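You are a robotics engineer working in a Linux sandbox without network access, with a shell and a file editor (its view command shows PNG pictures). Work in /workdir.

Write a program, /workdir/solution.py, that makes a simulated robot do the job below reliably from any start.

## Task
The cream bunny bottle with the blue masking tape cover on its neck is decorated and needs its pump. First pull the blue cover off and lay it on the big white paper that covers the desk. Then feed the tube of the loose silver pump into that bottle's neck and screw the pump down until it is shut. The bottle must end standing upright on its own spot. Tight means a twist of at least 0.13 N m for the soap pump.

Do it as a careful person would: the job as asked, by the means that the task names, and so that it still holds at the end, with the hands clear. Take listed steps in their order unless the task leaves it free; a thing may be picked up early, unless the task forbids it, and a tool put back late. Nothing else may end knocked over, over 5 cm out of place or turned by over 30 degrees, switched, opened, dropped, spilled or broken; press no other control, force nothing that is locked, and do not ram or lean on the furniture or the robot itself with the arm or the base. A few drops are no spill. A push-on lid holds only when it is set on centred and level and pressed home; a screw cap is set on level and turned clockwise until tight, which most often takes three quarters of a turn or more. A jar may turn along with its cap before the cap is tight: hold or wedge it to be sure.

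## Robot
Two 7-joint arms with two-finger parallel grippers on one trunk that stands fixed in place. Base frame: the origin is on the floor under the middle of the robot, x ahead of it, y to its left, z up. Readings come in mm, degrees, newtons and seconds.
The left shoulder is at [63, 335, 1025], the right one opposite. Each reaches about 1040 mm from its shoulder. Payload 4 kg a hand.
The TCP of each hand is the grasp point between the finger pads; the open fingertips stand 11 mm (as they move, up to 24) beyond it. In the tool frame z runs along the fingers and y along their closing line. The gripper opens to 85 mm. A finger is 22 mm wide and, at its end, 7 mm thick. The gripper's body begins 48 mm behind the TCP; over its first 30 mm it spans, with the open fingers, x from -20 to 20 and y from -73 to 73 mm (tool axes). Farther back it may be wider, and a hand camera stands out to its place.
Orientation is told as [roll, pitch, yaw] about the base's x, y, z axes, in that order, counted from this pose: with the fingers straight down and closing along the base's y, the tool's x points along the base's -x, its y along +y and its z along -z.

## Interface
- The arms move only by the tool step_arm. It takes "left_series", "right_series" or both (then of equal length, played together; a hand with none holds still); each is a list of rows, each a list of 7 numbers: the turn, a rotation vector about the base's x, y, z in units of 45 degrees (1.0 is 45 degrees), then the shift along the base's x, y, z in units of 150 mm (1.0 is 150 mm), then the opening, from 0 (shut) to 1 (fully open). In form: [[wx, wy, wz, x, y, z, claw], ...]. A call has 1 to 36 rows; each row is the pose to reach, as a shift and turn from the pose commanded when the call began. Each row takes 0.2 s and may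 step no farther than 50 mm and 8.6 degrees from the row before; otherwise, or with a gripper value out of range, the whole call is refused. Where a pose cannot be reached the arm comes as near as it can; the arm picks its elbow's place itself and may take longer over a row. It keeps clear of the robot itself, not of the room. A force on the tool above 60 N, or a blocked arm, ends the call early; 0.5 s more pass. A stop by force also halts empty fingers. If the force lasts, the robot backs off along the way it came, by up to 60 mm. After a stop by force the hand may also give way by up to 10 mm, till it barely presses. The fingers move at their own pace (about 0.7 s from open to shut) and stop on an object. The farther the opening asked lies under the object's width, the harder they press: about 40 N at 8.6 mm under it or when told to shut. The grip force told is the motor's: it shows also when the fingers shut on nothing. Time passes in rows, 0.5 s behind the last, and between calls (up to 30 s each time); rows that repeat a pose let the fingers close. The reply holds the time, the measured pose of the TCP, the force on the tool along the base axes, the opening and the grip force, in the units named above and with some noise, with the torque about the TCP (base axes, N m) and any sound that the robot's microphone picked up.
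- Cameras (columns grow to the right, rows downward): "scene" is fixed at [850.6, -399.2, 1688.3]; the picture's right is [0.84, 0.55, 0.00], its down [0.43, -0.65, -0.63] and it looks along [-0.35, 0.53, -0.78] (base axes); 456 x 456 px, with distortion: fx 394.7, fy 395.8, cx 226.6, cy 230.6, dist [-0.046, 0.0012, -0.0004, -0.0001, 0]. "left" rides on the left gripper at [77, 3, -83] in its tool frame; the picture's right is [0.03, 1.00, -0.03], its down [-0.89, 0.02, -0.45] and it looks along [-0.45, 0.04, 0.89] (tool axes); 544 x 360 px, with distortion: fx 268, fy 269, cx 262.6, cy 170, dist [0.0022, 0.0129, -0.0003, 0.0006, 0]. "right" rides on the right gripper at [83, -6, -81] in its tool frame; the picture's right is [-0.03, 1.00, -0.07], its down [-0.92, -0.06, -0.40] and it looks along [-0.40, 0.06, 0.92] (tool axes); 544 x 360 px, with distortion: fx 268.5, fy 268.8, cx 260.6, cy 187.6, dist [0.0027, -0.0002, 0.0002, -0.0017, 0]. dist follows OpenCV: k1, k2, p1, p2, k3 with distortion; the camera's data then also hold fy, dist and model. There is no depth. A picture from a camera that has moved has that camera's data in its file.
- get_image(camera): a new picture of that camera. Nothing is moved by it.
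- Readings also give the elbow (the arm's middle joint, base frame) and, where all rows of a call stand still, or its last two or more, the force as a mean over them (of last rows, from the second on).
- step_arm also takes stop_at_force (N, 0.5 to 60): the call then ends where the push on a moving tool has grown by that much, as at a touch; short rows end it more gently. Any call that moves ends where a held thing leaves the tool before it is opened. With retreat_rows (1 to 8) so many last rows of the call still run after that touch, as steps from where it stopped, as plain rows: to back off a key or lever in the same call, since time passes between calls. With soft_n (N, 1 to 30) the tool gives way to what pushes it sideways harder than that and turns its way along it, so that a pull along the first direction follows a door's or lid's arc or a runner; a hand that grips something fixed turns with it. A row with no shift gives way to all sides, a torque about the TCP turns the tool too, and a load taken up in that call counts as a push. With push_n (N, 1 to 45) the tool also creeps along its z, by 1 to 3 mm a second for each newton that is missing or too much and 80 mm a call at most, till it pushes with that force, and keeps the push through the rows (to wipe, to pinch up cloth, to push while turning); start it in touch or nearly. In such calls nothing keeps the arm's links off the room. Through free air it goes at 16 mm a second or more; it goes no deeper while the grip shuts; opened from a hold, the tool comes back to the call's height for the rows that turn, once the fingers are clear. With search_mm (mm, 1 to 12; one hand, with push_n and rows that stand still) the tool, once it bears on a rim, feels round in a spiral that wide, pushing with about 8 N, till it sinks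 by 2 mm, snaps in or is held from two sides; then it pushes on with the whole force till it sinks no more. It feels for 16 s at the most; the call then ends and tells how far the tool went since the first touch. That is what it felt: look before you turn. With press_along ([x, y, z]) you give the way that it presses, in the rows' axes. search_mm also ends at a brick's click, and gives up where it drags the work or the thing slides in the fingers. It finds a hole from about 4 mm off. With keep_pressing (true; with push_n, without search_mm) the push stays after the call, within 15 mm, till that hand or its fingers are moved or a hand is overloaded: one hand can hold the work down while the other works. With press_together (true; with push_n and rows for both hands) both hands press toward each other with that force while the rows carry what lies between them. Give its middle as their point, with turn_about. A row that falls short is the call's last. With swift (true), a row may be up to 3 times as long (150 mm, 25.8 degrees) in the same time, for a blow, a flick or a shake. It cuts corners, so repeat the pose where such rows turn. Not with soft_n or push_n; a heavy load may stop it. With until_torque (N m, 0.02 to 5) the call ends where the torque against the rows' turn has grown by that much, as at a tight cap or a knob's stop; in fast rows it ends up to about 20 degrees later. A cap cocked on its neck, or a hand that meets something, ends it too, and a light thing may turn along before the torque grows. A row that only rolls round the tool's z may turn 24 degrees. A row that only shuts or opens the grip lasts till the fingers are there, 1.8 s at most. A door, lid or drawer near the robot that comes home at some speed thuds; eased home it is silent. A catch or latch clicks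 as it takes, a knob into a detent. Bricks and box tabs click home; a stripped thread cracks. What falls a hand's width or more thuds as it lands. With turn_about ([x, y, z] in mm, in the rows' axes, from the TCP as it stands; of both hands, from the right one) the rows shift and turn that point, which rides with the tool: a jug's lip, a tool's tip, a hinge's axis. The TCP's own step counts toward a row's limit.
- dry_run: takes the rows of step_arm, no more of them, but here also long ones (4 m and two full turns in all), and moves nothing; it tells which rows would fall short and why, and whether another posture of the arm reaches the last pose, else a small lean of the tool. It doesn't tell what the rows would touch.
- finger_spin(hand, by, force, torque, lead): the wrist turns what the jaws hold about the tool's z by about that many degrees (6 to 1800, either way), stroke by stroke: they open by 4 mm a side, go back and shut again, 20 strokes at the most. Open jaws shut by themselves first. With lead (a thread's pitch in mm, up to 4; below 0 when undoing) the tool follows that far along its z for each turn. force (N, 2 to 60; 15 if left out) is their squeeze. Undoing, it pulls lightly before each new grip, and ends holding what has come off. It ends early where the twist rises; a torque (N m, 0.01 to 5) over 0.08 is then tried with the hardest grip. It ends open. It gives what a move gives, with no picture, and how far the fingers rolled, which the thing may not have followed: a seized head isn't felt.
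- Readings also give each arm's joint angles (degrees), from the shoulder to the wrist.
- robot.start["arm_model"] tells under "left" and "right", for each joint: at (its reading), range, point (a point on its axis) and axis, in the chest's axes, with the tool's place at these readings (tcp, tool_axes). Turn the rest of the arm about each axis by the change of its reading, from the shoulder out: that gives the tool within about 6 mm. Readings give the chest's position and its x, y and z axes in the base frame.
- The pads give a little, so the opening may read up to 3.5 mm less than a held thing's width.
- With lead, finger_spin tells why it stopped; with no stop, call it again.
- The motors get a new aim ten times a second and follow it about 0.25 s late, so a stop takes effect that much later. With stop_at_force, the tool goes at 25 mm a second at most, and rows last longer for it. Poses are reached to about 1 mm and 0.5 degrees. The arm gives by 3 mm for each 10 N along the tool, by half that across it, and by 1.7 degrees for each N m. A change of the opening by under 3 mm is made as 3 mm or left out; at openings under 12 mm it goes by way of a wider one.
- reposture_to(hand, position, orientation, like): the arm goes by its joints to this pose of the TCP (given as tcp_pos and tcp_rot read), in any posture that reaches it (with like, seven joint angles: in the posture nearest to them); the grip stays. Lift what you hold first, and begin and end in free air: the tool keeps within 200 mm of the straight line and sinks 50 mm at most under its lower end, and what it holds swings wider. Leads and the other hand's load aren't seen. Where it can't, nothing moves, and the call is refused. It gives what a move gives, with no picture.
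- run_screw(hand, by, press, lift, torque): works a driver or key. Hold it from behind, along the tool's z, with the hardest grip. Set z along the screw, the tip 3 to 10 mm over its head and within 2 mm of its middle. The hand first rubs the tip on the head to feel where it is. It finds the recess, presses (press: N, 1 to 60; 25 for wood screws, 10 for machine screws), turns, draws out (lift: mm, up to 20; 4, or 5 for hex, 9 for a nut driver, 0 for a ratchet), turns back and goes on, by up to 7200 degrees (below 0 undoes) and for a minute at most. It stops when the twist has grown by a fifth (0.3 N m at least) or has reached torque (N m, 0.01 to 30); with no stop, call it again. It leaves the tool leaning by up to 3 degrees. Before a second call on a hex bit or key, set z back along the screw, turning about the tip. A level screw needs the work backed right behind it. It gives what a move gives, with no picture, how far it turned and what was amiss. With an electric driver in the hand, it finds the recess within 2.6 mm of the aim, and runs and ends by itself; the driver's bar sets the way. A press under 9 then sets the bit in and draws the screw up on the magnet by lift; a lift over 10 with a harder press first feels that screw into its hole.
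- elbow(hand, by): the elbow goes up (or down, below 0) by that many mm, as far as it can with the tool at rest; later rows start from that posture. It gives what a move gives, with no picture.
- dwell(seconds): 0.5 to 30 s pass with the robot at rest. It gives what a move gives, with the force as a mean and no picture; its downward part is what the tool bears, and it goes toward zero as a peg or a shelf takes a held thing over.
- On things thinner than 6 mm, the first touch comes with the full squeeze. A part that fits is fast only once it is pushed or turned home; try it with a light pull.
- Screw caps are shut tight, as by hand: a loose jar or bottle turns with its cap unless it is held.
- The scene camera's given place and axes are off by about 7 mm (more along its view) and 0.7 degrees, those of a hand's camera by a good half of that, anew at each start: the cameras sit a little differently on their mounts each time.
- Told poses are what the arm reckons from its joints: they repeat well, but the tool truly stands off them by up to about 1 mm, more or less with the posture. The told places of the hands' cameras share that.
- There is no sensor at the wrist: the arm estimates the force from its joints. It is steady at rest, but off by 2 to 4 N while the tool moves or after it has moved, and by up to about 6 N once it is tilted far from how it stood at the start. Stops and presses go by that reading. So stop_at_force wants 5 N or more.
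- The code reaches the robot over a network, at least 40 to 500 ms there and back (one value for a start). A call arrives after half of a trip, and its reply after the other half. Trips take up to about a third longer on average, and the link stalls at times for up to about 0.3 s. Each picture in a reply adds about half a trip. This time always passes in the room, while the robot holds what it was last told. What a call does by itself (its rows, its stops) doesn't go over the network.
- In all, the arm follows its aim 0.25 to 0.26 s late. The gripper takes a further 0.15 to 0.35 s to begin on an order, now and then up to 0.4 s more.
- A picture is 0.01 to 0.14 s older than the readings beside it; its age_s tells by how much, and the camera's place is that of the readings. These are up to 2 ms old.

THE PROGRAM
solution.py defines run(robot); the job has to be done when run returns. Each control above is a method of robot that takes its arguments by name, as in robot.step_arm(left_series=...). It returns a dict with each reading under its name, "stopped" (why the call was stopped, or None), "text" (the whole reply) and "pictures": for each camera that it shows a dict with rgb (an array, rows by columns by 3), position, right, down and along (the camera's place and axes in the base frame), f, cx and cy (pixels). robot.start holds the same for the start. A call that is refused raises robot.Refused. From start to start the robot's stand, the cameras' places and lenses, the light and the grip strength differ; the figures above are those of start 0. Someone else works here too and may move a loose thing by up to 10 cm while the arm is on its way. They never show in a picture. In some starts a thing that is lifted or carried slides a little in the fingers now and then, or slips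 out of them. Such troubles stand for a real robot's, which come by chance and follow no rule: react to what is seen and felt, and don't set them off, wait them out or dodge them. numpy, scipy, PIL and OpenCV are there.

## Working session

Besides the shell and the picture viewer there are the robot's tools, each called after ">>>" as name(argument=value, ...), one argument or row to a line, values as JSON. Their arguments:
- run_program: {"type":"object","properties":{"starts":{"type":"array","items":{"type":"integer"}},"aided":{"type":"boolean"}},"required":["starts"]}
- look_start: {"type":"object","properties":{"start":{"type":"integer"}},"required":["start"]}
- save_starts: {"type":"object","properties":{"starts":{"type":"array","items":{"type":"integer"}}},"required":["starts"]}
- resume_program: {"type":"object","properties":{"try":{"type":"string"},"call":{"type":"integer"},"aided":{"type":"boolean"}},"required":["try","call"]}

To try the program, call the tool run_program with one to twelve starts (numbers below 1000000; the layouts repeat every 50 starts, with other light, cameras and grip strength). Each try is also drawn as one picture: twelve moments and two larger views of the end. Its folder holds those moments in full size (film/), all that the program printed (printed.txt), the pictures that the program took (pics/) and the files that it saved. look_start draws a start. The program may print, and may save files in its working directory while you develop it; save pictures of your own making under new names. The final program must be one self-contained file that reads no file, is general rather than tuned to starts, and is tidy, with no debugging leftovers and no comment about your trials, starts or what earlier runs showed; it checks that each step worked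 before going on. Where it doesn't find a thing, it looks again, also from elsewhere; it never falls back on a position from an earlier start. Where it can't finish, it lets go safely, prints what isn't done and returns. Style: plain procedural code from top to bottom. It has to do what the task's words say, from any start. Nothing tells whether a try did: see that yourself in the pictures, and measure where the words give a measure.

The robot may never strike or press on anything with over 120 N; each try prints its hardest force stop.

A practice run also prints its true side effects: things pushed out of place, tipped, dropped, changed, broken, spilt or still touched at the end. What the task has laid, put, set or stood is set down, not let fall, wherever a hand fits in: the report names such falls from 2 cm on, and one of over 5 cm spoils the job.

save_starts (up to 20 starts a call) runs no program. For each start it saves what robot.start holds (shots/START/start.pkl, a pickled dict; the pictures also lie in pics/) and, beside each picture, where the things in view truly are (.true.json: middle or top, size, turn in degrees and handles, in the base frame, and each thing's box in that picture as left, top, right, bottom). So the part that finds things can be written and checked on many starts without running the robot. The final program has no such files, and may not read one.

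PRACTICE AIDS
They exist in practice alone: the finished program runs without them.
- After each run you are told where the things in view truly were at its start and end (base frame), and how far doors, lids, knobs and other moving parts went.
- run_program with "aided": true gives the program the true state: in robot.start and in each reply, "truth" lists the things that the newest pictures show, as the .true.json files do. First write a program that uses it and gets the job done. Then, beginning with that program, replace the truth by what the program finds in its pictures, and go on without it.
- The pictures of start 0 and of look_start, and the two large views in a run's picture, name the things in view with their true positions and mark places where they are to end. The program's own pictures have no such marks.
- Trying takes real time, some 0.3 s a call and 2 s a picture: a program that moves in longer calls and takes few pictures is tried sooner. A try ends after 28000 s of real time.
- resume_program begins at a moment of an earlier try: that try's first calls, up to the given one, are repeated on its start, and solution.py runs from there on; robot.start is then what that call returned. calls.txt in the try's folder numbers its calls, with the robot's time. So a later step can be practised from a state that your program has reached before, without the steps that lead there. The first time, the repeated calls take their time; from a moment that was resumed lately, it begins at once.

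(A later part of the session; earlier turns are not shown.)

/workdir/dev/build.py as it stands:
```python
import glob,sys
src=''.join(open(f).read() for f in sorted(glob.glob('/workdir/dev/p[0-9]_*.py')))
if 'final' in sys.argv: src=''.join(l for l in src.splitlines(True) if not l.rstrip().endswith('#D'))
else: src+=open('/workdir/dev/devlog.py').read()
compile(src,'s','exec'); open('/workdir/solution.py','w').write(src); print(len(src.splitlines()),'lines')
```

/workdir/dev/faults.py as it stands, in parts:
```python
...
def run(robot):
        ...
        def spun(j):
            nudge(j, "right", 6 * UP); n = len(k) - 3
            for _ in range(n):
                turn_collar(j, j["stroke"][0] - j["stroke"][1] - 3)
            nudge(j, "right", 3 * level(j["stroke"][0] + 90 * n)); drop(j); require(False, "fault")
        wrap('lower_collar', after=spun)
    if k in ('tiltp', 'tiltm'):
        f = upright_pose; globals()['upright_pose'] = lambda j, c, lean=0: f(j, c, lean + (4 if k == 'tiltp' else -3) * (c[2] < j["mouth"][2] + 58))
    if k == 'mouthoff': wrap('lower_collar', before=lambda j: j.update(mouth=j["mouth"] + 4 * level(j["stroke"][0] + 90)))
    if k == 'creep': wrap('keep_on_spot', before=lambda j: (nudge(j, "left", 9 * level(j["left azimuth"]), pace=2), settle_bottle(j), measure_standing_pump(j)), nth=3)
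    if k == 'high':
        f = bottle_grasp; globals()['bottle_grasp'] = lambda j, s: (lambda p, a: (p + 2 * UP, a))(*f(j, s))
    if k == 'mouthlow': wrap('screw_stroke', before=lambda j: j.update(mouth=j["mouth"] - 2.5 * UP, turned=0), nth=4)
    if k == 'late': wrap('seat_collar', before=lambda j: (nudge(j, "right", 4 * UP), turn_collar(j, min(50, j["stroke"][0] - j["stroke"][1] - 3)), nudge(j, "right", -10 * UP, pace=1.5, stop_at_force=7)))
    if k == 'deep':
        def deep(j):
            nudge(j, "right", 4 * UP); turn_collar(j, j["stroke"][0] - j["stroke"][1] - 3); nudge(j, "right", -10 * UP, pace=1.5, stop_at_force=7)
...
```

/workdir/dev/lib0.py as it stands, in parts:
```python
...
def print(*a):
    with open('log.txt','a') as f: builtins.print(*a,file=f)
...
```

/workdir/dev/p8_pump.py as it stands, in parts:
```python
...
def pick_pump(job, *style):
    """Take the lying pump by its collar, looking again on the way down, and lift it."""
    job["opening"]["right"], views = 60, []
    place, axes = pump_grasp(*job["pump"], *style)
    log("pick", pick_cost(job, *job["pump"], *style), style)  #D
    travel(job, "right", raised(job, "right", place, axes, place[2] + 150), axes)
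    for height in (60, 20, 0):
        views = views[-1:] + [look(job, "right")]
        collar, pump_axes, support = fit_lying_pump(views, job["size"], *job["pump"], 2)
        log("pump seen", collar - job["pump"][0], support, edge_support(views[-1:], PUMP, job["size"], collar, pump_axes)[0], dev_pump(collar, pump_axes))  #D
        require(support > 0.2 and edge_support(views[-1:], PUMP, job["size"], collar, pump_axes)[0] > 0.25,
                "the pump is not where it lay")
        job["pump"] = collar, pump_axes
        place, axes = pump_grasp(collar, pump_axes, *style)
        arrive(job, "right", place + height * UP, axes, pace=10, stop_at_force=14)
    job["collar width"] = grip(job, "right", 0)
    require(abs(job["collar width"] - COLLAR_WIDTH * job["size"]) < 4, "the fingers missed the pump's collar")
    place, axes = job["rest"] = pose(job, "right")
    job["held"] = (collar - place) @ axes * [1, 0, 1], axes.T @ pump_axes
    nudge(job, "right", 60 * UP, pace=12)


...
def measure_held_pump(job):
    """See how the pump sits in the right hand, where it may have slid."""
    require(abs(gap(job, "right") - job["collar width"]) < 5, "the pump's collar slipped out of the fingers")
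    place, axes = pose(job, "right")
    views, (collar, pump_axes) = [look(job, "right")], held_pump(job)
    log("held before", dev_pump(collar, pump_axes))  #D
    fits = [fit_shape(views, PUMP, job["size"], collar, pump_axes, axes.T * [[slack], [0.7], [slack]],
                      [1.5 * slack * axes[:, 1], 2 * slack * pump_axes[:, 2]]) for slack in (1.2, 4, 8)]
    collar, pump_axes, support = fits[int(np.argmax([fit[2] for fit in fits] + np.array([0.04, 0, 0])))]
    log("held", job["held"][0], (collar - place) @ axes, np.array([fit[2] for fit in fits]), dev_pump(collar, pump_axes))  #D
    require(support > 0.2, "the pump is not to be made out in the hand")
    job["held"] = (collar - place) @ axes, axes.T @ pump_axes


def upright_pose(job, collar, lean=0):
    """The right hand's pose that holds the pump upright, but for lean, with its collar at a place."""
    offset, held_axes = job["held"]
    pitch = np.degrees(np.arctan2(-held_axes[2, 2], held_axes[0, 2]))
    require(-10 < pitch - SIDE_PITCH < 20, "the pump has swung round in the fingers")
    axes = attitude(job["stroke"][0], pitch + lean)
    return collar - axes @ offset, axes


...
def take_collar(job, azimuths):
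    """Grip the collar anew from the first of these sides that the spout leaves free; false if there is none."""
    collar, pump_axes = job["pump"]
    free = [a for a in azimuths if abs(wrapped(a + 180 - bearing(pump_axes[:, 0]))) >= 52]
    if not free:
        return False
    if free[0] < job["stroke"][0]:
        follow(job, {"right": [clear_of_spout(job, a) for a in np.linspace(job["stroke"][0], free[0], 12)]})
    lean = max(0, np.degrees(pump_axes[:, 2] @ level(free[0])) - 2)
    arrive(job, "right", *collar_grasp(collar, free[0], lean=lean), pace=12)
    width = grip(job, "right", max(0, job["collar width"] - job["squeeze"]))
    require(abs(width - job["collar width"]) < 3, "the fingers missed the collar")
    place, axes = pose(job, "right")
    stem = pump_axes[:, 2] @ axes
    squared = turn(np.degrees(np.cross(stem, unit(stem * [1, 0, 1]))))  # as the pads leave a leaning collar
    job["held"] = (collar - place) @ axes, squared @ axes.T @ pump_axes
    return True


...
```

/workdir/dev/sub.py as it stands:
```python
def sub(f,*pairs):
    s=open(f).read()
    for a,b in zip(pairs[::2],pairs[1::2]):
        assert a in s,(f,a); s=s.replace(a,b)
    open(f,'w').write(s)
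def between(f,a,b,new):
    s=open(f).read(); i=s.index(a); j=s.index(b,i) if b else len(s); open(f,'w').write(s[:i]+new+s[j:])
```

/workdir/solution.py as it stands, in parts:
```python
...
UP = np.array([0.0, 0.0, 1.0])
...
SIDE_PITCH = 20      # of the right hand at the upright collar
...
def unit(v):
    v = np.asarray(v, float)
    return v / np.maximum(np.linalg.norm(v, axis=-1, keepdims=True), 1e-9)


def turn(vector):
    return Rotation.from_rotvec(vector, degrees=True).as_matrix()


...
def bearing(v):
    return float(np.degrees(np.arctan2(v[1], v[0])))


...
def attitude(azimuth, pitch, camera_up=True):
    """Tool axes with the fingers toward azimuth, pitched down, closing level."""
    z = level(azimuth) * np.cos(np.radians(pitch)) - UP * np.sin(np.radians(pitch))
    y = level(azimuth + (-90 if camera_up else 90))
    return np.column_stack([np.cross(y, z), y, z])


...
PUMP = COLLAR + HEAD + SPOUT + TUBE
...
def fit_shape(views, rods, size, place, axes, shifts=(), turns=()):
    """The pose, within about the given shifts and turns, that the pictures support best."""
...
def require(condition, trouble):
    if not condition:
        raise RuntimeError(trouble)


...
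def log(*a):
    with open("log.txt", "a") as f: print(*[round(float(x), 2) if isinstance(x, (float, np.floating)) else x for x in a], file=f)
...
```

```bash
cd /workdir; for s in 103 112 102; do echo == $s; sed -n '/injected/,$p' runs/047_start$s/log.txt | grep -E "^(TROUBLE|standing|depth|held|STROKE)" | awk '/^standing/{last=$0; next} {if(last!="")print last; last=""; print} END{if(last!="")print last}' | sed 's/  */ /g; s/\(\.[0-9]\)[0-9]\([] ]\)/\1\2/g; s/ pl .*btilt/ bt/' | head -24 | cut -c1-165; done
```

```text
== 103
TROUBLE injected drop at [ -3.0 -10.7 214.5]
TROUBLE the pump's collar slipped out of the fingers
standing [-1.6 1.4 5.4] [ 11.9 -14.8] 0.2 9.8 | err [ 2.2 -1.7 0.7] axis err [ 24.5 -24.5 -1.0] yaw 178.0 tilt 16 h 149.5 bt 0 byaw -90.0
held before | err [-0.6 -2. 3.7] axis err [13.5 -5.8 1.8] yaw 179.0 tilt 15 h 200.4 bt 2 byaw -90.0
held [-2.8 -0.0 13.6 ] [-0.3 0.2 11.0] [0.1 0.2 0.3] | err [-0.9 -3.4 7.0] axis err [ 2.6 -31.5 -3.0] yaw 179.0 tilt 15 h 200.4 bt 2 byaw -90.0
TROUBLE the pump has swung round in the fingers
standing [-3.5 3.6 8.1] [-2.2 15.6 ] 0.5 -6.8 | err [-0.5 -2.2 3.5] axis err [ 0.6 -0.4 0.1] yaw -177.0 tilt 16 h 149.4 bt 0 byaw -89.0
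held before | err [-0.8 -1.2 2.9] axis err [ 7.0 -3.1 0.5] yaw -179.0 tilt 16 h 200.2 bt 0 byaw -89.0
held [-2.6 -0.4 14.4] [-4.4 -0.8 22.9] [0.2 0.2 0.3] | err [ 1.3 4.6 -3.0] axis err [ -6.1 -31.2 -0.6 ] yaw -179.0 tilt 16 h 200.2 bt 0 byaw -89.0
TROUBLE the pump has swung round in the fingers
standing [ 3.4 -1.8 2.8] [13.6 -6.6] 0.1 -61.7 | err [ 15.9 -58.2 67.7] axis err [-38.6 -19.8 35.7] yaw 94.0 tilt 70 h 80.3 bt 0 byaw -89.0
== 112
TROUBLE injected drop at [ -4.1 -11.5 205.7 ]
TROUBLE the pump's collar slipped out of the fingers
standing [ 2.7 -1.3 7.2] [14.6 4.5] 0.5 0.4 | err [-0.9 -3.0 1.6 ] axis err [ 0.4 0.5 -0.1] yaw 81.0 tilt 15 h 149.9 bt 1 byaw -96.0
held before | err [-0.7 -3.1 1.9] axis err [-10.0 6.0 0.7] yaw 81.0 tilt 14 h 202.9 bt 1 byaw -96.0
held [-3.4 -0.2 14.6] [-4.2 0.0 10.8] [0.3 0.3 0.3] | err [-1.8 -6.6 2.9] axis err [-14.8 -3.2 1.6] yaw 81.0 tilt 14 h 202.9 bt 1 byaw -96.0
depth [-1.5 1.6 13.3 ]
depth [-1.3 2.3 11.7] | err [-2.4 -6.4 3.4] axis err [-14.8 -3.9 1.8 ] yaw 82.0 tilt 14 h 152.0 bt 1 byaw -96.0
held before | err [-2.4 -6.7 2.9 ] axis err [-14.7 -3.7 1.8 ] yaw 81.0 tilt 14 h 181.0 bt 2 byaw -97.0
held [-4.2 0.0 10.8] [ 0.4 -0.1 10.2] [0.1 0.4 0.5 ] | err [-2.0 -5.0 7.2] axis err [-18.2 -18.8 -0.3] yaw 81.0 tilt 14 h 181.0 bt 2 byaw -97.0
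TROUBLE the pump has swung round in the fingers
standing [2.9 0.5 7.8] [14.9 6.7] 0.5 -10.7 | err [-1.3 -3.2 2.2] axis err [ 1.1 0.3 -0.3] yaw 83.0 tilt 15 h 148.7 bt 1 byaw -97.0
held before | err [-1.2 -2.8 1.1] axis err [-9.1 4.8 0.7] yaw 83.0 tilt 15 h 203.7 bt 1 byaw -97.0
held [-3.0 -0.3 14.2] [-0.7 2.2 15.0] [0.2 0.3 0.3] | err [ 1.8 -2.1 2.7] axis err [-12.5 -0.3 1.6] yaw 83.0 tilt 15 h 203.7 bt 1 byaw -97.0
depth [-0.1 -0.4 10.0]
depth [-0.8 -0.8 4.8] | err [ 1.0 -1.9 3.3 ] axis err [-12.3 -1.5 1.1] yaw 84.0 tilt 11 h 145.4 bt 1 byaw -97.0
held before | err [ 1.6 -1.5 3.7] axis err [-12.2 -1.0 1.0] yaw 83.0 tilt 11 h 198.3 bt 2 byaw -97.0
held [-0.7 2.2 15.0] [-0.1 2.8 14.5] [0.3 0.3 0.1] | err [ 2.0 -2.0 4.5] axis err [-12.6 -1.9 1.0] yaw 83.0 tilt 11 h 198.3 bt 2 byaw -97.0
depth [-2.1 0.8 15.0]
depth [ 2.5 -5.2 10.0] | err [ 1.7 -2.1 4.4] axis err [-11.6 -1.8 1.3] yaw 85.0 tilt 13 h 149.3 bt 1 byaw -97.0
held before | err [ 1.7 -2.0 3.9 ] axis err [-11.8 -1.4 1.3] yaw 84.0 tilt 12 h 194.9 bt 2 byaw -97.0
held [-0.1 2.8 14.5] [ 0.4 2.5 14.7 ] [0.2 0.2 0.2] | err [ 1.5 -1.5 4.3] axis err [-12.8 -4.5 1.3] yaw 84.0 tilt 12 h 194.9 bt 2 byaw -97.0
depth [-1.5 2.1 14.6]
depth [ 5.9 1.8 10.7] | err [ 2.0 -1.8 4.9] axis err [-12.2 -5.1 1.0] yaw 84.0 tilt 11 h 149.6 bt 0 byaw -96.0
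held before | err [ 1.6 -1.2 5.1] axis err [-12.1 -5.1 1.1] yaw 84.0 tilt 12 h 193.0 bt 1 byaw -97.0
== 102
TROUBLE injected drop at [-12.8 -3.0 164.5]
TROUBLE fault
standing [-3.2 2.3 -0.5] [ 12.7 -10.2] 0.2 14.8 | err [ 2.4 2.4 -5.6] axis err [28.7 -9.1 -0.0] yaw 18.0 tilt 16 h 148.8 bt 0 byaw -85.0
held before | err [-2.2 -2.9 2.4] axis err [ 8.7 -8.2 0.9] yaw 20.0 tilt 15 h 200.5 bt 0 byaw -85.0
held [-2.7 0.7 14.2] [-5.4 0.4 8.8 ] [0.1 0.3 0.3] | err [-6. -7.6 1.7] axis err [ 5.6 -12.9 -0.4] yaw 20.0 tilt 15 h 200.5 bt 0 byaw -85.0
depth [ 0.4 -0.7 13.4]
depth [ 1.7 0.1 11. ] | err [-3.4 -7.7 4.7] axis err [ 6.6 -14.9 2.1] yaw 33.0 tilt 16 h 149.9 bt 1 byaw -84.0
held before | err [-3.7 -8.1 4.1 ] axis err [ 6.0 -14.7 2.0] yaw 33.0 tilt 15 h 192.3 bt 3 byaw -85.0
held [-5.4 0.4 8.8 ] [-13.7 -0.2 25.5] [0.3 0.3 0.4] | err [ -1.0 -0.0 -12.5] axis err [ 1.3 -22.0 1.4] yaw 33.0 tilt 15 h 192.3 bt 3 byaw -85.0
TROUBLE the pump has swung round in the fingers
standing [-1.7 0.6 -3.0] [0.2 0.1] 0.5 1.3 | err [-0.0 0.7 -1.1] axis err [0.7 0.1 0. ] yaw 23.0 tilt 0 h 141.8 bt 0 byaw -85.0
STROKE 0 24.8 3.01
standing [-1.5 0.8 -3.7] [0.1 0.3 ] 0.5 0.7 | err [ 0.1 -0.0 -0.9] axis err [0.7 0.3 0. ] yaw -89.0 tilt 0 h 140.8 bt 0 byaw -85.0
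STROKE 0 132.2 3.73
standing [-1.6 1.0 -5.4] [0.3 0.1 ] 0.5 6.6 | err [ 0.0 1.1 -1.6] axis err [0.9 0.1 0. ] yaw -144.0 tilt 0 h 139.8 bt 0 byaw -85.0
STROKE 0 193.2 5.45
standing [-1.8 0.4 -5.5] [0.1 0.0] 0.5 -1.4 | err [-0.2 0.5 -0.7] axis err [0.7 0.0 0. ] yaw 162.0 tilt 0 h 138.8 bt 0 byaw -85.0
STROKE 0 245.6 5.59
standing [-1.8 0.6 -6.2] [0.2 0.2] 0.5 -1.1 | err [-0.1 0.7 -1.4 ] axis err [0.8 0.2 0. ] yaw 108.0 tilt 0 h 138.8 bt 0 byaw -85.0
STROKE 0 298.2 6.22
standing [-1.7 1.8 -6.9] [0.1 0.1] 0.5 -0.7 | err [-0.6 1.9 -1.1] axis err [ 0.1 0.1 -0. ] yaw 62.0 tilt 0 h 137.8 bt 0 byaw -86.0
STROKE 0.8 345.2 6.94
standing [-1.8 1.2 -6.5] [0.4 0.4] 0.6 1.0 | err [-0.6 1.3 -0.7] axis err [ 0.4 0.4 -0. ] yaw 62.0 tilt 0 h 137.8 bt 0 byaw -86.0
```

```bash
cd /workdir && cat > /tmp/ed.py <<'E'
import sys; sys.path.insert(0,'/workdir/dev')
from sub import *
f='dev/p8_pump.py'
sub(f,'''    stem = pump_axes[:, 2] @ axes
    squared = turn(np.degrees(np.cross(stem, unit(stem * [1, 0, 1]))))  # as the pads leave a leaning collar
    job["held"] = (collar - place) @ axes, squared @ axes.T @ pump_axes''','''    job["held"] = (collar - place) @ axes * [1, 0, 1], axes.T @ pump_axes''',
'''    offset, held_axes = job["held"]
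    pitch = np.degrees(np.arctan2(-held_axes[2, 2], held_axes[0, 2]))''','''    offset, stem = job["held"][0], job["held"][1][:, 2]
    pitch = np.degrees(np.arcsin(-stem[2]))''',
'''require(-10 < pitch - SIDE_PITCH < 20, "the''','''require(-10 < pitch - SIDE_PITCH < 20 and abs(bearing(stem)) < 25, "the''',
'''attitude(job["stroke"][0], pitch + lean)''','''attitude(job["stroke"][0], pitch + lean) @ turn(-bearing(stem) * UP)''',
'''    fits = [fit_shape(views, PUMP, job["size"], collar, pump_axes, axes.T * [[slack], [0.7], [slack]],
                      [1.5 * slack * axes[:, 1], 2 * slack * pump_axes[:, 2]]) for slack in (1.2, 4, 8)]''',
'''    turns = np.array([1.5 * axes[:, 1], 2 * pump_axes[:, 2], 0.08 * bearing(job["held"][1][:, 2]) * axes[:, 2]])
    fits = [fit_shape(views, PUMP, job["size"], collar, pump_axes, axes.T * [[slack], [0.7], [slack]], slack * turns)
            for slack in (1.2, 4, 8)]''')
sub('dev/faults.py','''j.update(mouth=j["mouth"] + 4 *''','''j.update(mouth=j["mouth"] - 4 *''')
E
python3 /tmp/ed.py && python3 dev/build.py && cat dev/faults.py >> solution.py && echo "FAULTS='rim1 rim2 fall1 fall2 fall3 fall4 fall5 fall6 spun1 spun2 spun3 mouthoff1'.split()" >> solution.py; rm -rf /tmp/fault_*
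cat > dev/k18.sh <<'E'
# k18.sh RUN N: short log after the injected fault
sed -n '/injected/,$p' /workdir/runs/$1/log.txt | grep -E "^(TROUBLE|standing|depth|held|STROKE)" | awk '/^standing/{last=$0; next} {if(last!="")print last; last=""; print} END{if(last!="")print last}' | sed 's/  */ /g; s/\(\.[0-9]\)[0-9]\([] ]\)/\1\2/g; s/ pl .*btilt/ bt/' | head -$2 | cut -c1-165
E
```

```text
1505 lines
```

>>> run_program(
  starts=[92,94,98,102,103,105,107,111,112,114,72,82],
  aided=true,
)

```text
start 92: the program ran to its end; ended at 525 s after 290 calls; force stops 0; side effects: none; picture: runs/048_start92/film.png
truly, at the start (base frame, mm): soap dispenser bottle middle [755.0, 76.0, 866.0], turned -89.0 degrees; wood stain jar lid middle [595.0, 65.0, 908.0], turned 173.0 degrees; wood stain jar middle [595.0, 65.0, 850.0], turned 173.0 degrees; soap pump plunger middle [588.0, -129.0, 803.0], slid to -0.0 (shut 0.0, open 12.0); soap pump middle [684.0, -128.0, 803.0], turned -89.0 degrees; masking tape cover middle [755.0, 76.0, 937.0], turned -89.0 degrees; flat paintbrush middle [718.0, 213.0, 792.0], turned -39.0 degrees
truly, at the end (base frame, mm): soap dispenser bottle middle [753.0, 75.0, 866.0], turned -91.0 degrees; wood stain jar lid middle [595.0, 65.0, 908.0], turned 173.0 degrees; soap pump plunger middle [762.0, 76.0, 975.0], slid to -0.0 (shut 0.0, open 12.0); soap pump middle [753.0, 75.0, 880.0], turned 100.0 degrees; wood stain jar middle [595.0, 65.0, 850.0], turned 173.0 degrees
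truly, parts that move: soap pump plunger slides from 0 (shut) to 12 (open) mm: -0 at the start, -0 to -0 on the way, -0 at the end
FAULT rim
Trying again, as fault
The pump is shut after 361 degrees, with 0.45 N m.
Done.

start 94: the program ran to its end; ended at 532 s after 280 calls; force stops 0; side effects: none; picture: runs/048_start94/film.png
truly, at the start (base frame, mm): soap dispenser bottle middle [845.0, 51.0, 773.0], turned -90.0 degrees; soap pump plunger middle [695.0, -125.0, 718.0], slid to -0.0 (shut 0.0, open 11.0); soap pump middle [779.0, -123.0, 718.0], turned -88.0 degrees; frog money bank middle [644.0, 95.0, 757.0], turned -104.0 degrees
truly, at the end (base frame, mm): soap dispenser bottle middle [844.0, 50.0, 773.0], turned -91.0 degrees; soap pump plunger middle [850.0, 44.0, 870.0], slid to -0.0 (shut 0.0, open 11.0); frog money bank middle [644.0, 95.0, 757.0], turned -104.0 degrees; soap pump middle [844.0, 50.0, 786.0], turned 42.0 degrees
truly, parts that move: soap pump plunger slides from 0 (shut) to 11 (open) mm: -0 at the start, -0 to 0.3 on the way, -0 at the end; butterfly box lid turns from 0 (shut) to 100 (open) degrees: -0 at the start, -0 to -0 on the way, -0 at the end
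FAULT fall
Trying again, as the pump's collar slipped out of the fingers
The pump is shut after 361 degrees, with 1.33 N m.
Done.

start 98: the program ran to its end; ended at 493 s after 255 calls; force stops 0; side effects: none; picture: runs/048_start98/film.png
truly, at the start (base frame, mm): soap dispenser bottle middle [773.0, 64.0, 798.0], turned -92.0 degrees; glitter jar lid middle [670.0, -311.0, 837.0], turned -157.0 degrees; soap pump plunger middle [610.0, -113.0, 740.0], slid to -0.0 (shut 0.0, open 11.0); soap pump middle [697.0, -117.0, 740.0], turned -92.0 degrees; glitter jar middle [670.0, -311.0, 783.0], turned -157.0 degrees; masking tape cover middle [773.0, 64.0, 863.0], turned -92.0 degrees; flat paintbrush middle [694.0, 229.0, 730.0], turned -75.0 degrees; wooden stir stick middle [800.0, -272.0, 727.0], turned -10.0 degrees
truly, at the end (base frame, mm): soap dispenser bottle middle [772.0, 63.0, 798.0], turned -96.0 degrees; glitter jar lid middle [670.0, -311.0, 837.0], turned -157.0 degrees; soap pump plunger middle [775.0, 54.0, 898.0], slid to -0.0 (shut 0.0, open 11.0); soap pump middle [772.0, 63.0, 811.0], turned 18.0 degrees; glitter jar middle [670.0, -311.0, 783.0], turned -157.0 degrees
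truly, parts that move: soap pump plunger slides from 0 (shut) to 11 (open) mm: -0 at the start, -0 to -0 on the way, -0 at the end
FAULT fall
Trying again, as the pump's collar slipped out of the fingers
The pump is shut after 361 degrees, with 0.82 N m.
Done.

start 102: the program ran to its end; ended at 544 s after 276 calls; force stops 0; side effects: none; picture: runs/048_start102/film.png
truly, at the start (base frame, mm): soap dispenser bottle middle [742.0, 181.0, 798.0], turned -84.0 degrees; soap pump plunger middle [603.0, -19.0, 740.0], slid to -0.0 (shut 0.0, open 11.0); soap pump middle [691.0, -10.0, 740.0], turned -84.0 degrees; masking tape cover middle [742.0, 181.0, 864.0], turned -84.0 degrees; flat paintbrush middle [702.0, 389.0, 729.0], turned -57.0 degrees; wooden stir stick middle [803.0, -218.0, 727.0], turned -10.0 degrees; glitter jar lid middle [915.0, -60.0, 840.0], turned 19.0 degrees; scalloped paper plate middle [653.0, 664.0, 770.0], turned -60.0 degrees
truly, at the end (base frame, mm): soap dispenser bottle middle [740.0, 181.0, 798.0], turned -86.0 degrees; soap pump plunger middle [746.0, 174.0, 899.0], slid to -0.0 (shut 0.0, open 11.0); soap pump middle [740.0, 181.0, 811.0], turned 38.0 degrees
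truly, parts that move: soap pump plunger slides from 0 (shut) to 11 (open) mm: -0 at the start, -0 to -0 on the way, -0 at the end
FAULT fall
Trying again, as the pump's collar slipped out of the fingers
The pump is shut after 361 degrees, with 1.04 N m.
Done.

start 103: the program ran to its end; ended at 585 s after 291 calls; force stops 0; side effects: none; picture: runs/048_start103/film.png
truly, at the start (base frame, mm): soap dispenser bottle middle [789.0, 38.0, 816.0], turned -90.0 degrees; soap pump plunger middle [629.0, -151.0, 757.0], slid to -0.0 (shut 0.0, open 12.0); soap pump middle [718.0, -152.0, 757.0], turned -90.0 degrees
truly, at the end (base frame, mm): soap dispenser bottle middle [790.0, 35.0, 816.0], turned -88.0 degrees; soap pump plunger middle [788.0, 26.0, 919.0], slid to -0.0 (shut 0.0, open 12.0); soap pump middle [790.0, 35.0, 830.0], turned -18.0 degrees
truly, parts that move: soap pump plunger slides from 0 (shut) to 12 (open) mm: -0 at the start, -0 to -0 on the way, -0 at the end
FAULT spun
Trying again, as fault
The pump is shut after 404 degrees, with 0.36 N m.
Done.

start 105: the program ran to its end; ended at 536 s after 274 calls; force stops 0; side effects: none; picture: runs/048_start105/film.png
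truly, at the start (base frame, mm): soap dispenser bottle middle [759.0, 123.0, 810.0], turned -83.0 degrees; glitter jar lid middle [595.0, 124.0, 843.0], turned 94.0 degrees; glitter jar middle [595.0, 124.0, 792.0], turned 94.0 degrees; masking tape cover middle [759.0, 123.0, 876.0], turned -83.0 degrees; soap pump plunger middle [625.0, -80.0, 752.0], slid to -0.0 (shut 0.0, open 12.0); flat paintbrush middle [620.0, 274.0, 741.0], turned -21.0 degrees; soap pump middle [712.0, -69.0, 752.0], turned -82.0 degrees
truly, at the end (base frame, mm): soap dispenser bottle middle [759.0, 124.0, 810.0], turned -84.0 degrees; glitter jar lid middle [595.0, 124.0, 843.0], turned 94.0 degrees; soap pump plunger middle [768.0, 124.0, 911.0], slid to -0.0 (shut 0.0, open 12.0); soap pump middle [759.0, 124.0, 823.0], turned 91.0 degrees; glitter jar middle [595.0, 124.0, 792.0], turned 94.0 degrees; flat paintbrush middle [620.0, 274.0, 741.0], turned -21.0 degrees
truly, parts that move: soap pump plunger slides from 0 (shut) to 12 (open) mm: -0 at the start, -0 to -0 on the way, -0 at the end
FAULT rim
Trying again, as fault
The pump is shut after 362 degrees, with 0.89 N m.
Done.

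start 107: the program ran to its end; ended at 564 s after 274 calls; force stops 0; side effects: none; picture: runs/048_start107/film.png
truly, at the start (base frame, mm): soap dispenser bottle middle [790.0, 139.0, 808.0], turned -88.0 degrees; soap pump plunger middle [637.0, -55.0, 749.0], slid to -0.0 (shut 0.0, open 12.0); soap pump middle [726.0, -53.0, 749.0], turned -88.0 degrees
truly, at the end (base frame, mm): soap dispenser bottle middle [789.0, 141.0, 808.0], turned -89.0 degrees; soap pump plunger middle [793.0, 133.0, 911.0], slid to -0.0 (shut 0.0, open 12.0); soap pump middle [789.0, 141.0, 822.0], turned 28.0 degrees
truly, parts that move: soap pump plunger slides from 0 (shut) to 12 (open) mm: -0 at the start, -0 to -0 on the way, -0 at the end
FAULT spun
Trying again, as fault
The pump is shut after 358 degrees, with 1.30 N m.
Done.

start 111: the program ran to its end; ended at 593 s after 264 calls; force stops 0; side effects: none; picture: runs/048_start111/film.png
truly, at the start (base frame, mm): soap dispenser bottle middle [779.0, 63.0, 817.0], turned -88.0 degrees; soap pump plunger middle [628.0, -132.0, 759.0], slid to -0.0 (shut 0.0, open 12.0); soap pump middle [717.0, -128.0, 759.0], turned -87.0 degrees; glitter jar lid middle [599.0, 43.0, 859.0], turned -9.0 degrees; glitter jar middle [599.0, 43.0, 804.0], turned -9.0 degrees; wooden gift tag middle [666.0, -532.0, 746.0], turned 24.0 degrees
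truly, at the end (base frame, mm): soap dispenser bottle middle [776.0, 62.0, 817.0], turned -89.0 degrees; glitter jar lid middle [599.0, 43.0, 859.0], turned -9.0 degrees; soap pump plunger middle [785.0, 64.0, 919.0], slid to -0.0 (shut 0.0, open 12.0); soap pump middle [776.0, 62.0, 831.0], turned 99.0 degrees; glitter jar middle [599.0, 43.0, 804.0], turned -9.0 degrees
truly, parts that move: soap pump plunger slides from 0 (shut) to 12 (open) mm: -0 at the start, -0 to -0 on the way, -0 at the end
FAULT fall
Trying again, as the pump's collar slipped out of the fingers
The pump is shut after 362 degrees, with 1.05 N m.
Done.

start 112: the program ran to its end; ended at 612 s after 264 calls; force stops 0; side effects: none; picture: runs/048_start112/film.png
truly, at the start (base frame, mm): soap dispenser bottle middle [782.0, 25.0, 787.0], turned -94.0 degrees; funnel middle [498.0, -358.0, 773.0], turned -60.0 degrees; soap pump plunger middle [617.0, -146.0, 730.0], slid to -0.0 (shut 0.0, open 11.0); soap pump middle [703.0, -150.0, 731.0], turned -92.0 degrees
truly, at the end (base frame, mm): soap dispenser bottle middle [780.0, 23.0, 787.0], turned -97.0 degrees; soap pump plunger middle [784.0, 15.0, 885.0], slid to -0.0 (shut 0.0, open 11.0); soap pump middle [780.0, 23.0, 800.0], turned 23.0 degrees; funnel middle [498.0, -358.0, 773.0], turned -60.0 degrees
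truly, parts that move: soap pump plunger slides from 0 (shut) to 11 (open) mm: -0 at the start, -0 to -0 on the way, -0 at the end
FAULT spun
Trying again, as fault
The pump is shut after 364 degrees, with 1.27 N m.
Done.

start 114: the program ran to its end; ended at 588 s after 310 calls; force stops 0; side effects: none; picture: runs/048_start114/film.png
truly, at the start (base frame, mm): soap dispenser bottle middle [797.0, 47.0, 781.0], turned -89.0 degrees; kitchen roll middle [608.0, 65.0, 818.0], turned -89.0 degrees; funnel middle [533.0, -346.0, 766.0], turned 19.0 degrees; soap pump plunger middle [649.0, -133.0, 725.0], slid to -0.0 (shut 0.0, open 11.0); soap pump middle [734.0, -128.0, 725.0], turned -86.0 degrees
truly, at the end (base frame, mm): soap dispenser bottle middle [797.0, 49.0, 781.0], turned -89.0 degrees; kitchen roll middle [608.0, 65.0, 818.0], turned -89.0 degrees; soap pump plunger middle [804.0, 45.0, 879.0], slid to -0.0 (shut 0.0, open 11.0); soap pump middle [797.0, 49.0, 794.0], turned 63.0 degrees; funnel middle [533.0, -346.0, 766.0], turned 19.0 degrees
truly, parts that move: soap pump plunger slides from 0 (shut) to 11 (open) mm: -0 at the start, -0 to -0 on the way, -0 at the end
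FAULT mouthoff
The pump is shut after 385 degrees, with 1.55 N m.
Done.

start 72: the program ran to its end; ended at 581 s after 309 calls; force stops 0; side effects: none; picture: runs/048_start72/film.png
truly, at the start (base frame, mm): soap dispenser bottle middle [790.0, 40.0, 800.0], turned -96.0 degrees; kitchen roll middle [528.0, -304.0, 838.0], turned 117.0 degrees; glitter jar lid middle [589.0, 48.0, 837.0], turned -69.0 degrees; glitter jar middle [589.0, 48.0, 784.0], turned -69.0 degrees; soap pump plunger middle [614.0, -129.0, 742.0], slid to -0.0 (shut 0.0, open 12.0); soap pump middle [702.0, -138.0, 742.0], turned -95.0 degrees
truly, at the end (base frame, mm): soap dispenser bottle middle [788.0, 41.0, 800.0], turned -97.0 degrees; kitchen roll middle [528.0, -304.0, 838.0], turned 117.0 degrees; glitter jar lid middle [589.0, 48.0, 837.0], turned -69.0 degrees; soap pump plunger middle [796.0, 37.0, 901.0], slid to -0.0 (shut 0.0, open 12.0); glitter jar middle [589.0, 48.0, 784.0], turned -69.0 degrees; soap pump middle [788.0, 41.0, 813.0], turned 63.0 degrees
truly, parts that move: soap pump plunger slides from 0 (shut) to 12 (open) mm: -0 at the start, -0 to -0 on the way, -0 at the end
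FAULT fall
Trying again, as the pump's collar slipped out of the fingers
The pump is shut after 363 degrees, with 1.01 N m.
Done.

start 82: the program ran to its end; ended at 570 s after 281 calls; force stops 0; side effects: none; picture: runs/048_start82/film.png
truly, at the start (base frame, mm): soap dispenser bottle middle [846.0, 19.0, 895.0], turned -95.0 degrees; glitter jar lid middle [597.0, -10.0, 939.0], turned 129.0 degrees; glitter jar middle [597.0, -10.0, 879.0], turned 129.0 degrees; soap pump plunger middle [653.0, -175.0, 830.0], slid to -0.0 (shut 0.0, open 13.0); kitchen roll middle [714.0, -339.0, 938.0], turned -159.0 degrees; soap pump middle [751.0, -185.0, 830.0], turned -95.0 degrees
truly, at the end (base frame, mm): soap dispenser bottle middle [843.0, 15.0, 895.0], turned -96.0 degrees; glitter jar lid middle [597.0, -10.0, 939.0], turned 129.0 degrees; kitchen roll middle [714.0, -339.0, 938.0], turned -159.0 degrees; soap pump plunger middle [846.0, 6.0, 1009.0], slid to -0.0 (shut 0.0, open 13.0); soap pump middle [843.0, 15.0, 910.0], turned 18.0 degrees; glitter jar middle [597.0, -10.0, 879.0], turned 129.0 degrees
truly, parts that move: soap pump plunger slides from 0 (shut) to 13 (open) mm: -0 at the start, -0 to -0 on the way, -0 at the end
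FAULT fall
Trying again, as the pump's collar slipped out of the fingers
The pump is shut after 356 degrees, with 1.73 N m.
Done.
```

```bash
cd /workdir; mkdir -p dev/bak048 && cp dev/p*.py dev/bak048/; for s in 103 114 92; do echo == $s; grep -E "^(TROUBLE|standing|depth|STROKE)" runs/048_start$s/log.txt | awk '/^standing/{last=$0; next} {if(last!="")print last; last=""; print} END{if(last!="")print last}' | sed 's/  */ /g; s/\(\.[0-9]\)[0-9]\([] ]\)/\1\2/g; s/ pl .*btilt/ bt/; s/| err.*yaw \(.*\) tilt/yaw \1 tilt/' | paste -sd' ' | sed 's/standing/\n/g' | cut -c1-200; done; for s in runs/048*; do echo -n "$(grep -c 'first touch' $s/log.txt) "; done
```

```text
== 103
TROUBLE fault spun depth [0.6 0.9 5.9] TROUBLE injected drop at [-13.7 -2.7 166.2] TROUBLE fault 
 [-3.5 2.0 2.9] [-15.6 5.1] 0.5 0.2 yaw 33.0 tilt 16 h 149.5 bt 0 byaw -90.0 depth [1.0 0.3 6.1] depth [ 0.2 -0.7 -1.2] yaw 34.0 tilt 3 h 144.5 bt 0 byaw -90.0 
 [ 1.2 0.0 -1.5] [0.0 0.1] 0.5 -8.1 yaw -20.0 tilt 0 h 142.6 bt 0 byaw -90.0 STROKE 0 45.7 1.55 
 [ 0.7 0.4 -2.7] [-0.0 0.4] 0.6 6.1 yaw -94.0 tilt 0 h 141.6 bt 0 byaw -90.0 STROKE 0 116.1 2.79 
 [ 0.6 0.6 -2.9] [0.2 0.2 ] 0.5 4.7 yaw -148.0 tilt 0 h 140.6 bt 0 byaw -90.0 STROKE 0 175.2 2.96 
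 [ 0.4 0.1 -3.7] [-0.0 0.4] 0.5 -1.1 yaw 158.0 tilt 0 h 140.6 bt 0 byaw -90.0 STROKE 0 227.9 3.75 
 [ 0.7 -0.0 -4.3] [0.3 0.4] 0.5 -1.3 yaw 104.0 tilt 0 h 139.6 bt 0 byaw -90.0 STROKE 0 280.5 4.37 
 [ 0.5 -0.0 -5.1] [-0.1 0.6] 0.6 1.2 yaw 50.0 tilt 0 h 139.6 bt 0 byaw -90.0 STROKE 0 336.1 5.17 
 [ 0.5 -0.6 -5.3] [0.1 0.8] 0.5 0.5 yaw -4.0 tilt 0 h 138.6 bt 0 byaw -90.0 STROKE 0 391.1 5.32 
 [ 0.3 -0.2 -5.0] [0.0 0.2] 0.5 -8.3 yaw -20.0 tilt 0 h 138.6 bt 0 byaw -90.0 STROKE 0.7 405.4 5.09 
 [ 0.9 -1.8 -6.3] [-0.1 0.5] 0.5 -1.8 yaw -18.0 tilt 0 h 138.6 bt 0 byaw -88.0 STROKE 0.3 403.6 6.31 
 [ 0.8 -1.5 -6.4] [0.4 0.3] 0.6 0.3 yaw -18.0 tilt 0 h 138.6 bt 0 byaw -88.0
== 114
TROUBLE fault mouthoff depth [-0.1 1.0 10.4] depth [ 0.8 0.3 10.5] yaw 85.0 tilt 3 h 152.3 bt 0 byaw -88.0 depth [ 0.0 0.6 10.9] depth [-2.1 1.6 -0.0] yaw 85.0 tilt 0 h 145.0 bt 0 byaw -88.0 
 [-1.5 2.3 -2.5] [-0.0 0.4] 0.5 1.6 yaw 64.0 tilt 0 h 141.9 bt 0 byaw -88.0 STROKE 0 23.1 2.57 
 [-1.5 3.1 -3.2] [0.1 0.5] 0.5 -0.6 yaw 43.0 tilt 0 h 141.9 bt 0 byaw -88.0 STROKE 0 43.4 3.21 
 [-1.1 3.0 -3.1] [-0.0 0.3 ] 0.5 0.9 yaw 22.0 tilt 0 h 140.9 bt 0 byaw -88.0 STROKE 0 65.5 3.19 
 [-1.0 3.1 -4.8] [0.1 0.3] 0.5 4.6 yaw -87.0 tilt 0 h 139.8 bt 0 byaw -88.0 STROKE 0 168.4 4.81 
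 [-1.2 2.4 -4.5] [0.2 0.2 ] 0.5 1.4 yaw -108.0 tilt 0 h 140.9 bt 0 byaw -88.0 STROKE 0 191.2 4.52 
 [-0.9 2.6 -4.7] [0.1 0.1] 0.5 1.8 yaw -129.0 tilt 0 h 140.9 bt 0 byaw -88.0 STROKE 0 214.0 4.73 
 [-1.1 2.3 -4.3] [ 0.3 -0.1] 0.5 0.7 yaw -150.0 tilt 0 h 140.9 bt 0 byaw -88.0 STROKE 0 235.6 4.31 
 [-1.3 2.3 -5.0] [0.6 0.2] 0.5 -0.1 yaw -171.0 tilt 0 h 139.8 bt 0 byaw -88.0 STROKE 0 256.3 5.09 
 [-1.2 2.2 -5.0] [0.4 0.0] 0.5 2.8 yaw 168.0 tilt 0 h 139.8 bt 0 byaw -88.0 STROKE 0 279.4 5.08 
 [-1.0 2.0 -5.4] [ 0.6 -0.1] 0.5 -2.1 yaw 147.0 tilt 0 h 139.8 bt 0 byaw -88.0 STROKE 0 298.4 5.45 
 [-0.8 2.6 -6.3] [0.2 0.3] 0.5 2.3 yaw 126.0 tilt 0 h 139.8 bt 0 byaw -88.0 STROKE 0 321.9 6.31 
 [-1.1 2.3 -6.1 ] [0.5 0.2] 0.5 -0.0 yaw 104.0 tilt 0 h 139.8 bt 0 byaw -88.0 STROKE 0 343.0 6.1 
 [-1.0 2.4 -6.5] [0.3 0.1] 0.5 -1.1 yaw 83.0 tilt 0 h 138.8 bt 0 byaw -88.0 STROKE 0 362.6 6.59 
 [-1.1 2.2 -6.4] [0.5 0.1] 0.5 0.2 yaw 64.0 tilt 0 h 138.8 bt 0 byaw -88.0 STROKE 0 383.0 6.47 
 [-2.3 2.6 -6.7] [0.3 0.5] 0.5 -1.0 yaw 63.0 tilt 0 h 138.8 bt 0 byaw -90.0 STROKE 1.5 384.9 6.79 
 [-3.6 2.5 -5.6] [-0.2 0.5] 0.6 0.8 yaw 63.0 tilt 0 h 137.7 bt 0 byaw -89.0
== 92
TROUBLE fault rim depth [-0.1 0.2 8.6] TROUBLE injected drop at [ -1.7 -8.5 170.4 ] TROUBLE fault 
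 [ 0.5 -0.3 -4.1] [0.0 0.3] 0.5 0.3 yaw 52.0 tilt 0 h 141.4 bt 0 byaw -89.0 STROKE 0 49.3 4.16 
 [-0.2 -0.9 -4.3] [0.5 0.3 ] 0.5 0.1 yaw 4.0 tilt 0 h 141.4 bt 0 byaw -89.0 STROKE 0 97.6 4.34 
 [ 0.2 -0.3 -4.7] [0.2 0.1] 0.5 6.4 yaw -76.0 tilt 0 h 140.5 bt 0 byaw -89.0 STROKE 0 176.2 4.76 
 [ 0.2 -0.2 -5.6] [0.1 0.3] 0.5 1.7 yaw -125.0 tilt 0 h 139.6 bt 0 byaw -89.0 STROKE 0 226.6 5.65 
 [-0.2 -0.4 -6.1] [0.5 0.0] 0.5 -1.2 yaw -173.0 tilt 0 h 139.6 bt 0 byaw -89.0 STROKE 0 273.3 6.13 
 [ 0.1 -0.3 -7.0] [0.1 0.1] 0.5 -0.3 yaw 139.0 tilt 0 h 138.6 bt 0 byaw -89.0 STROKE 0 320.8 7.02 
 [-0.1 -1.2 -6.5] [0.0 0.1] 0.5 -2.1 yaw 100.0 tilt 0 h 138.6 bt 0 byaw -90.0 STROKE 0.4 361.4 6.54 
 [-0.0 -0.5 -7.2] [0.3 0.2] 0.5 -7.9 yaw 99.0 tilt 0 h 138.6 bt 0 byaw -91.0 STROKE 0.4 361.2 7.22 
 [-0.8 -1.1 -6.5] [-0.1 0.4] 0.6 1.2 yaw 100.0 tilt 0 h 137.7 bt 0 byaw -91.0
0 1 0 1 1 1 2 1 1 0 0 0 
```

```bash
cd /workdir && python3 dev/build.py final && grep -n -E "#D|dev_|log\(|open\(|pickle|truth" solution.py; awk 'length>120{print FILENAME": "FNR}' solution.py; python3 -m pyflakes solution.py 2>&1 | head; python3 - <<'E'
import ast,re
s=open('/workdir/solution.py').read(); t=ast.parse(s)
names=[n.name for n in t.body if isinstance(n,ast.FunctionDef)]+[n.targets[0].id for n in t.body if isinstance(n,ast.Assign)]
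print([n for n in names if len(re.findall(r'\b%s\b'%n,s))<2])
E
cp solution.py dev/final_049.py
```

```text
1418 lines
219:    logs = np.log(cv2.GaussianBlur(view["rgb"].astype(np.float32), (0, 0), blur) + 20)
python3.13: No module named pyflakes
['run']
```

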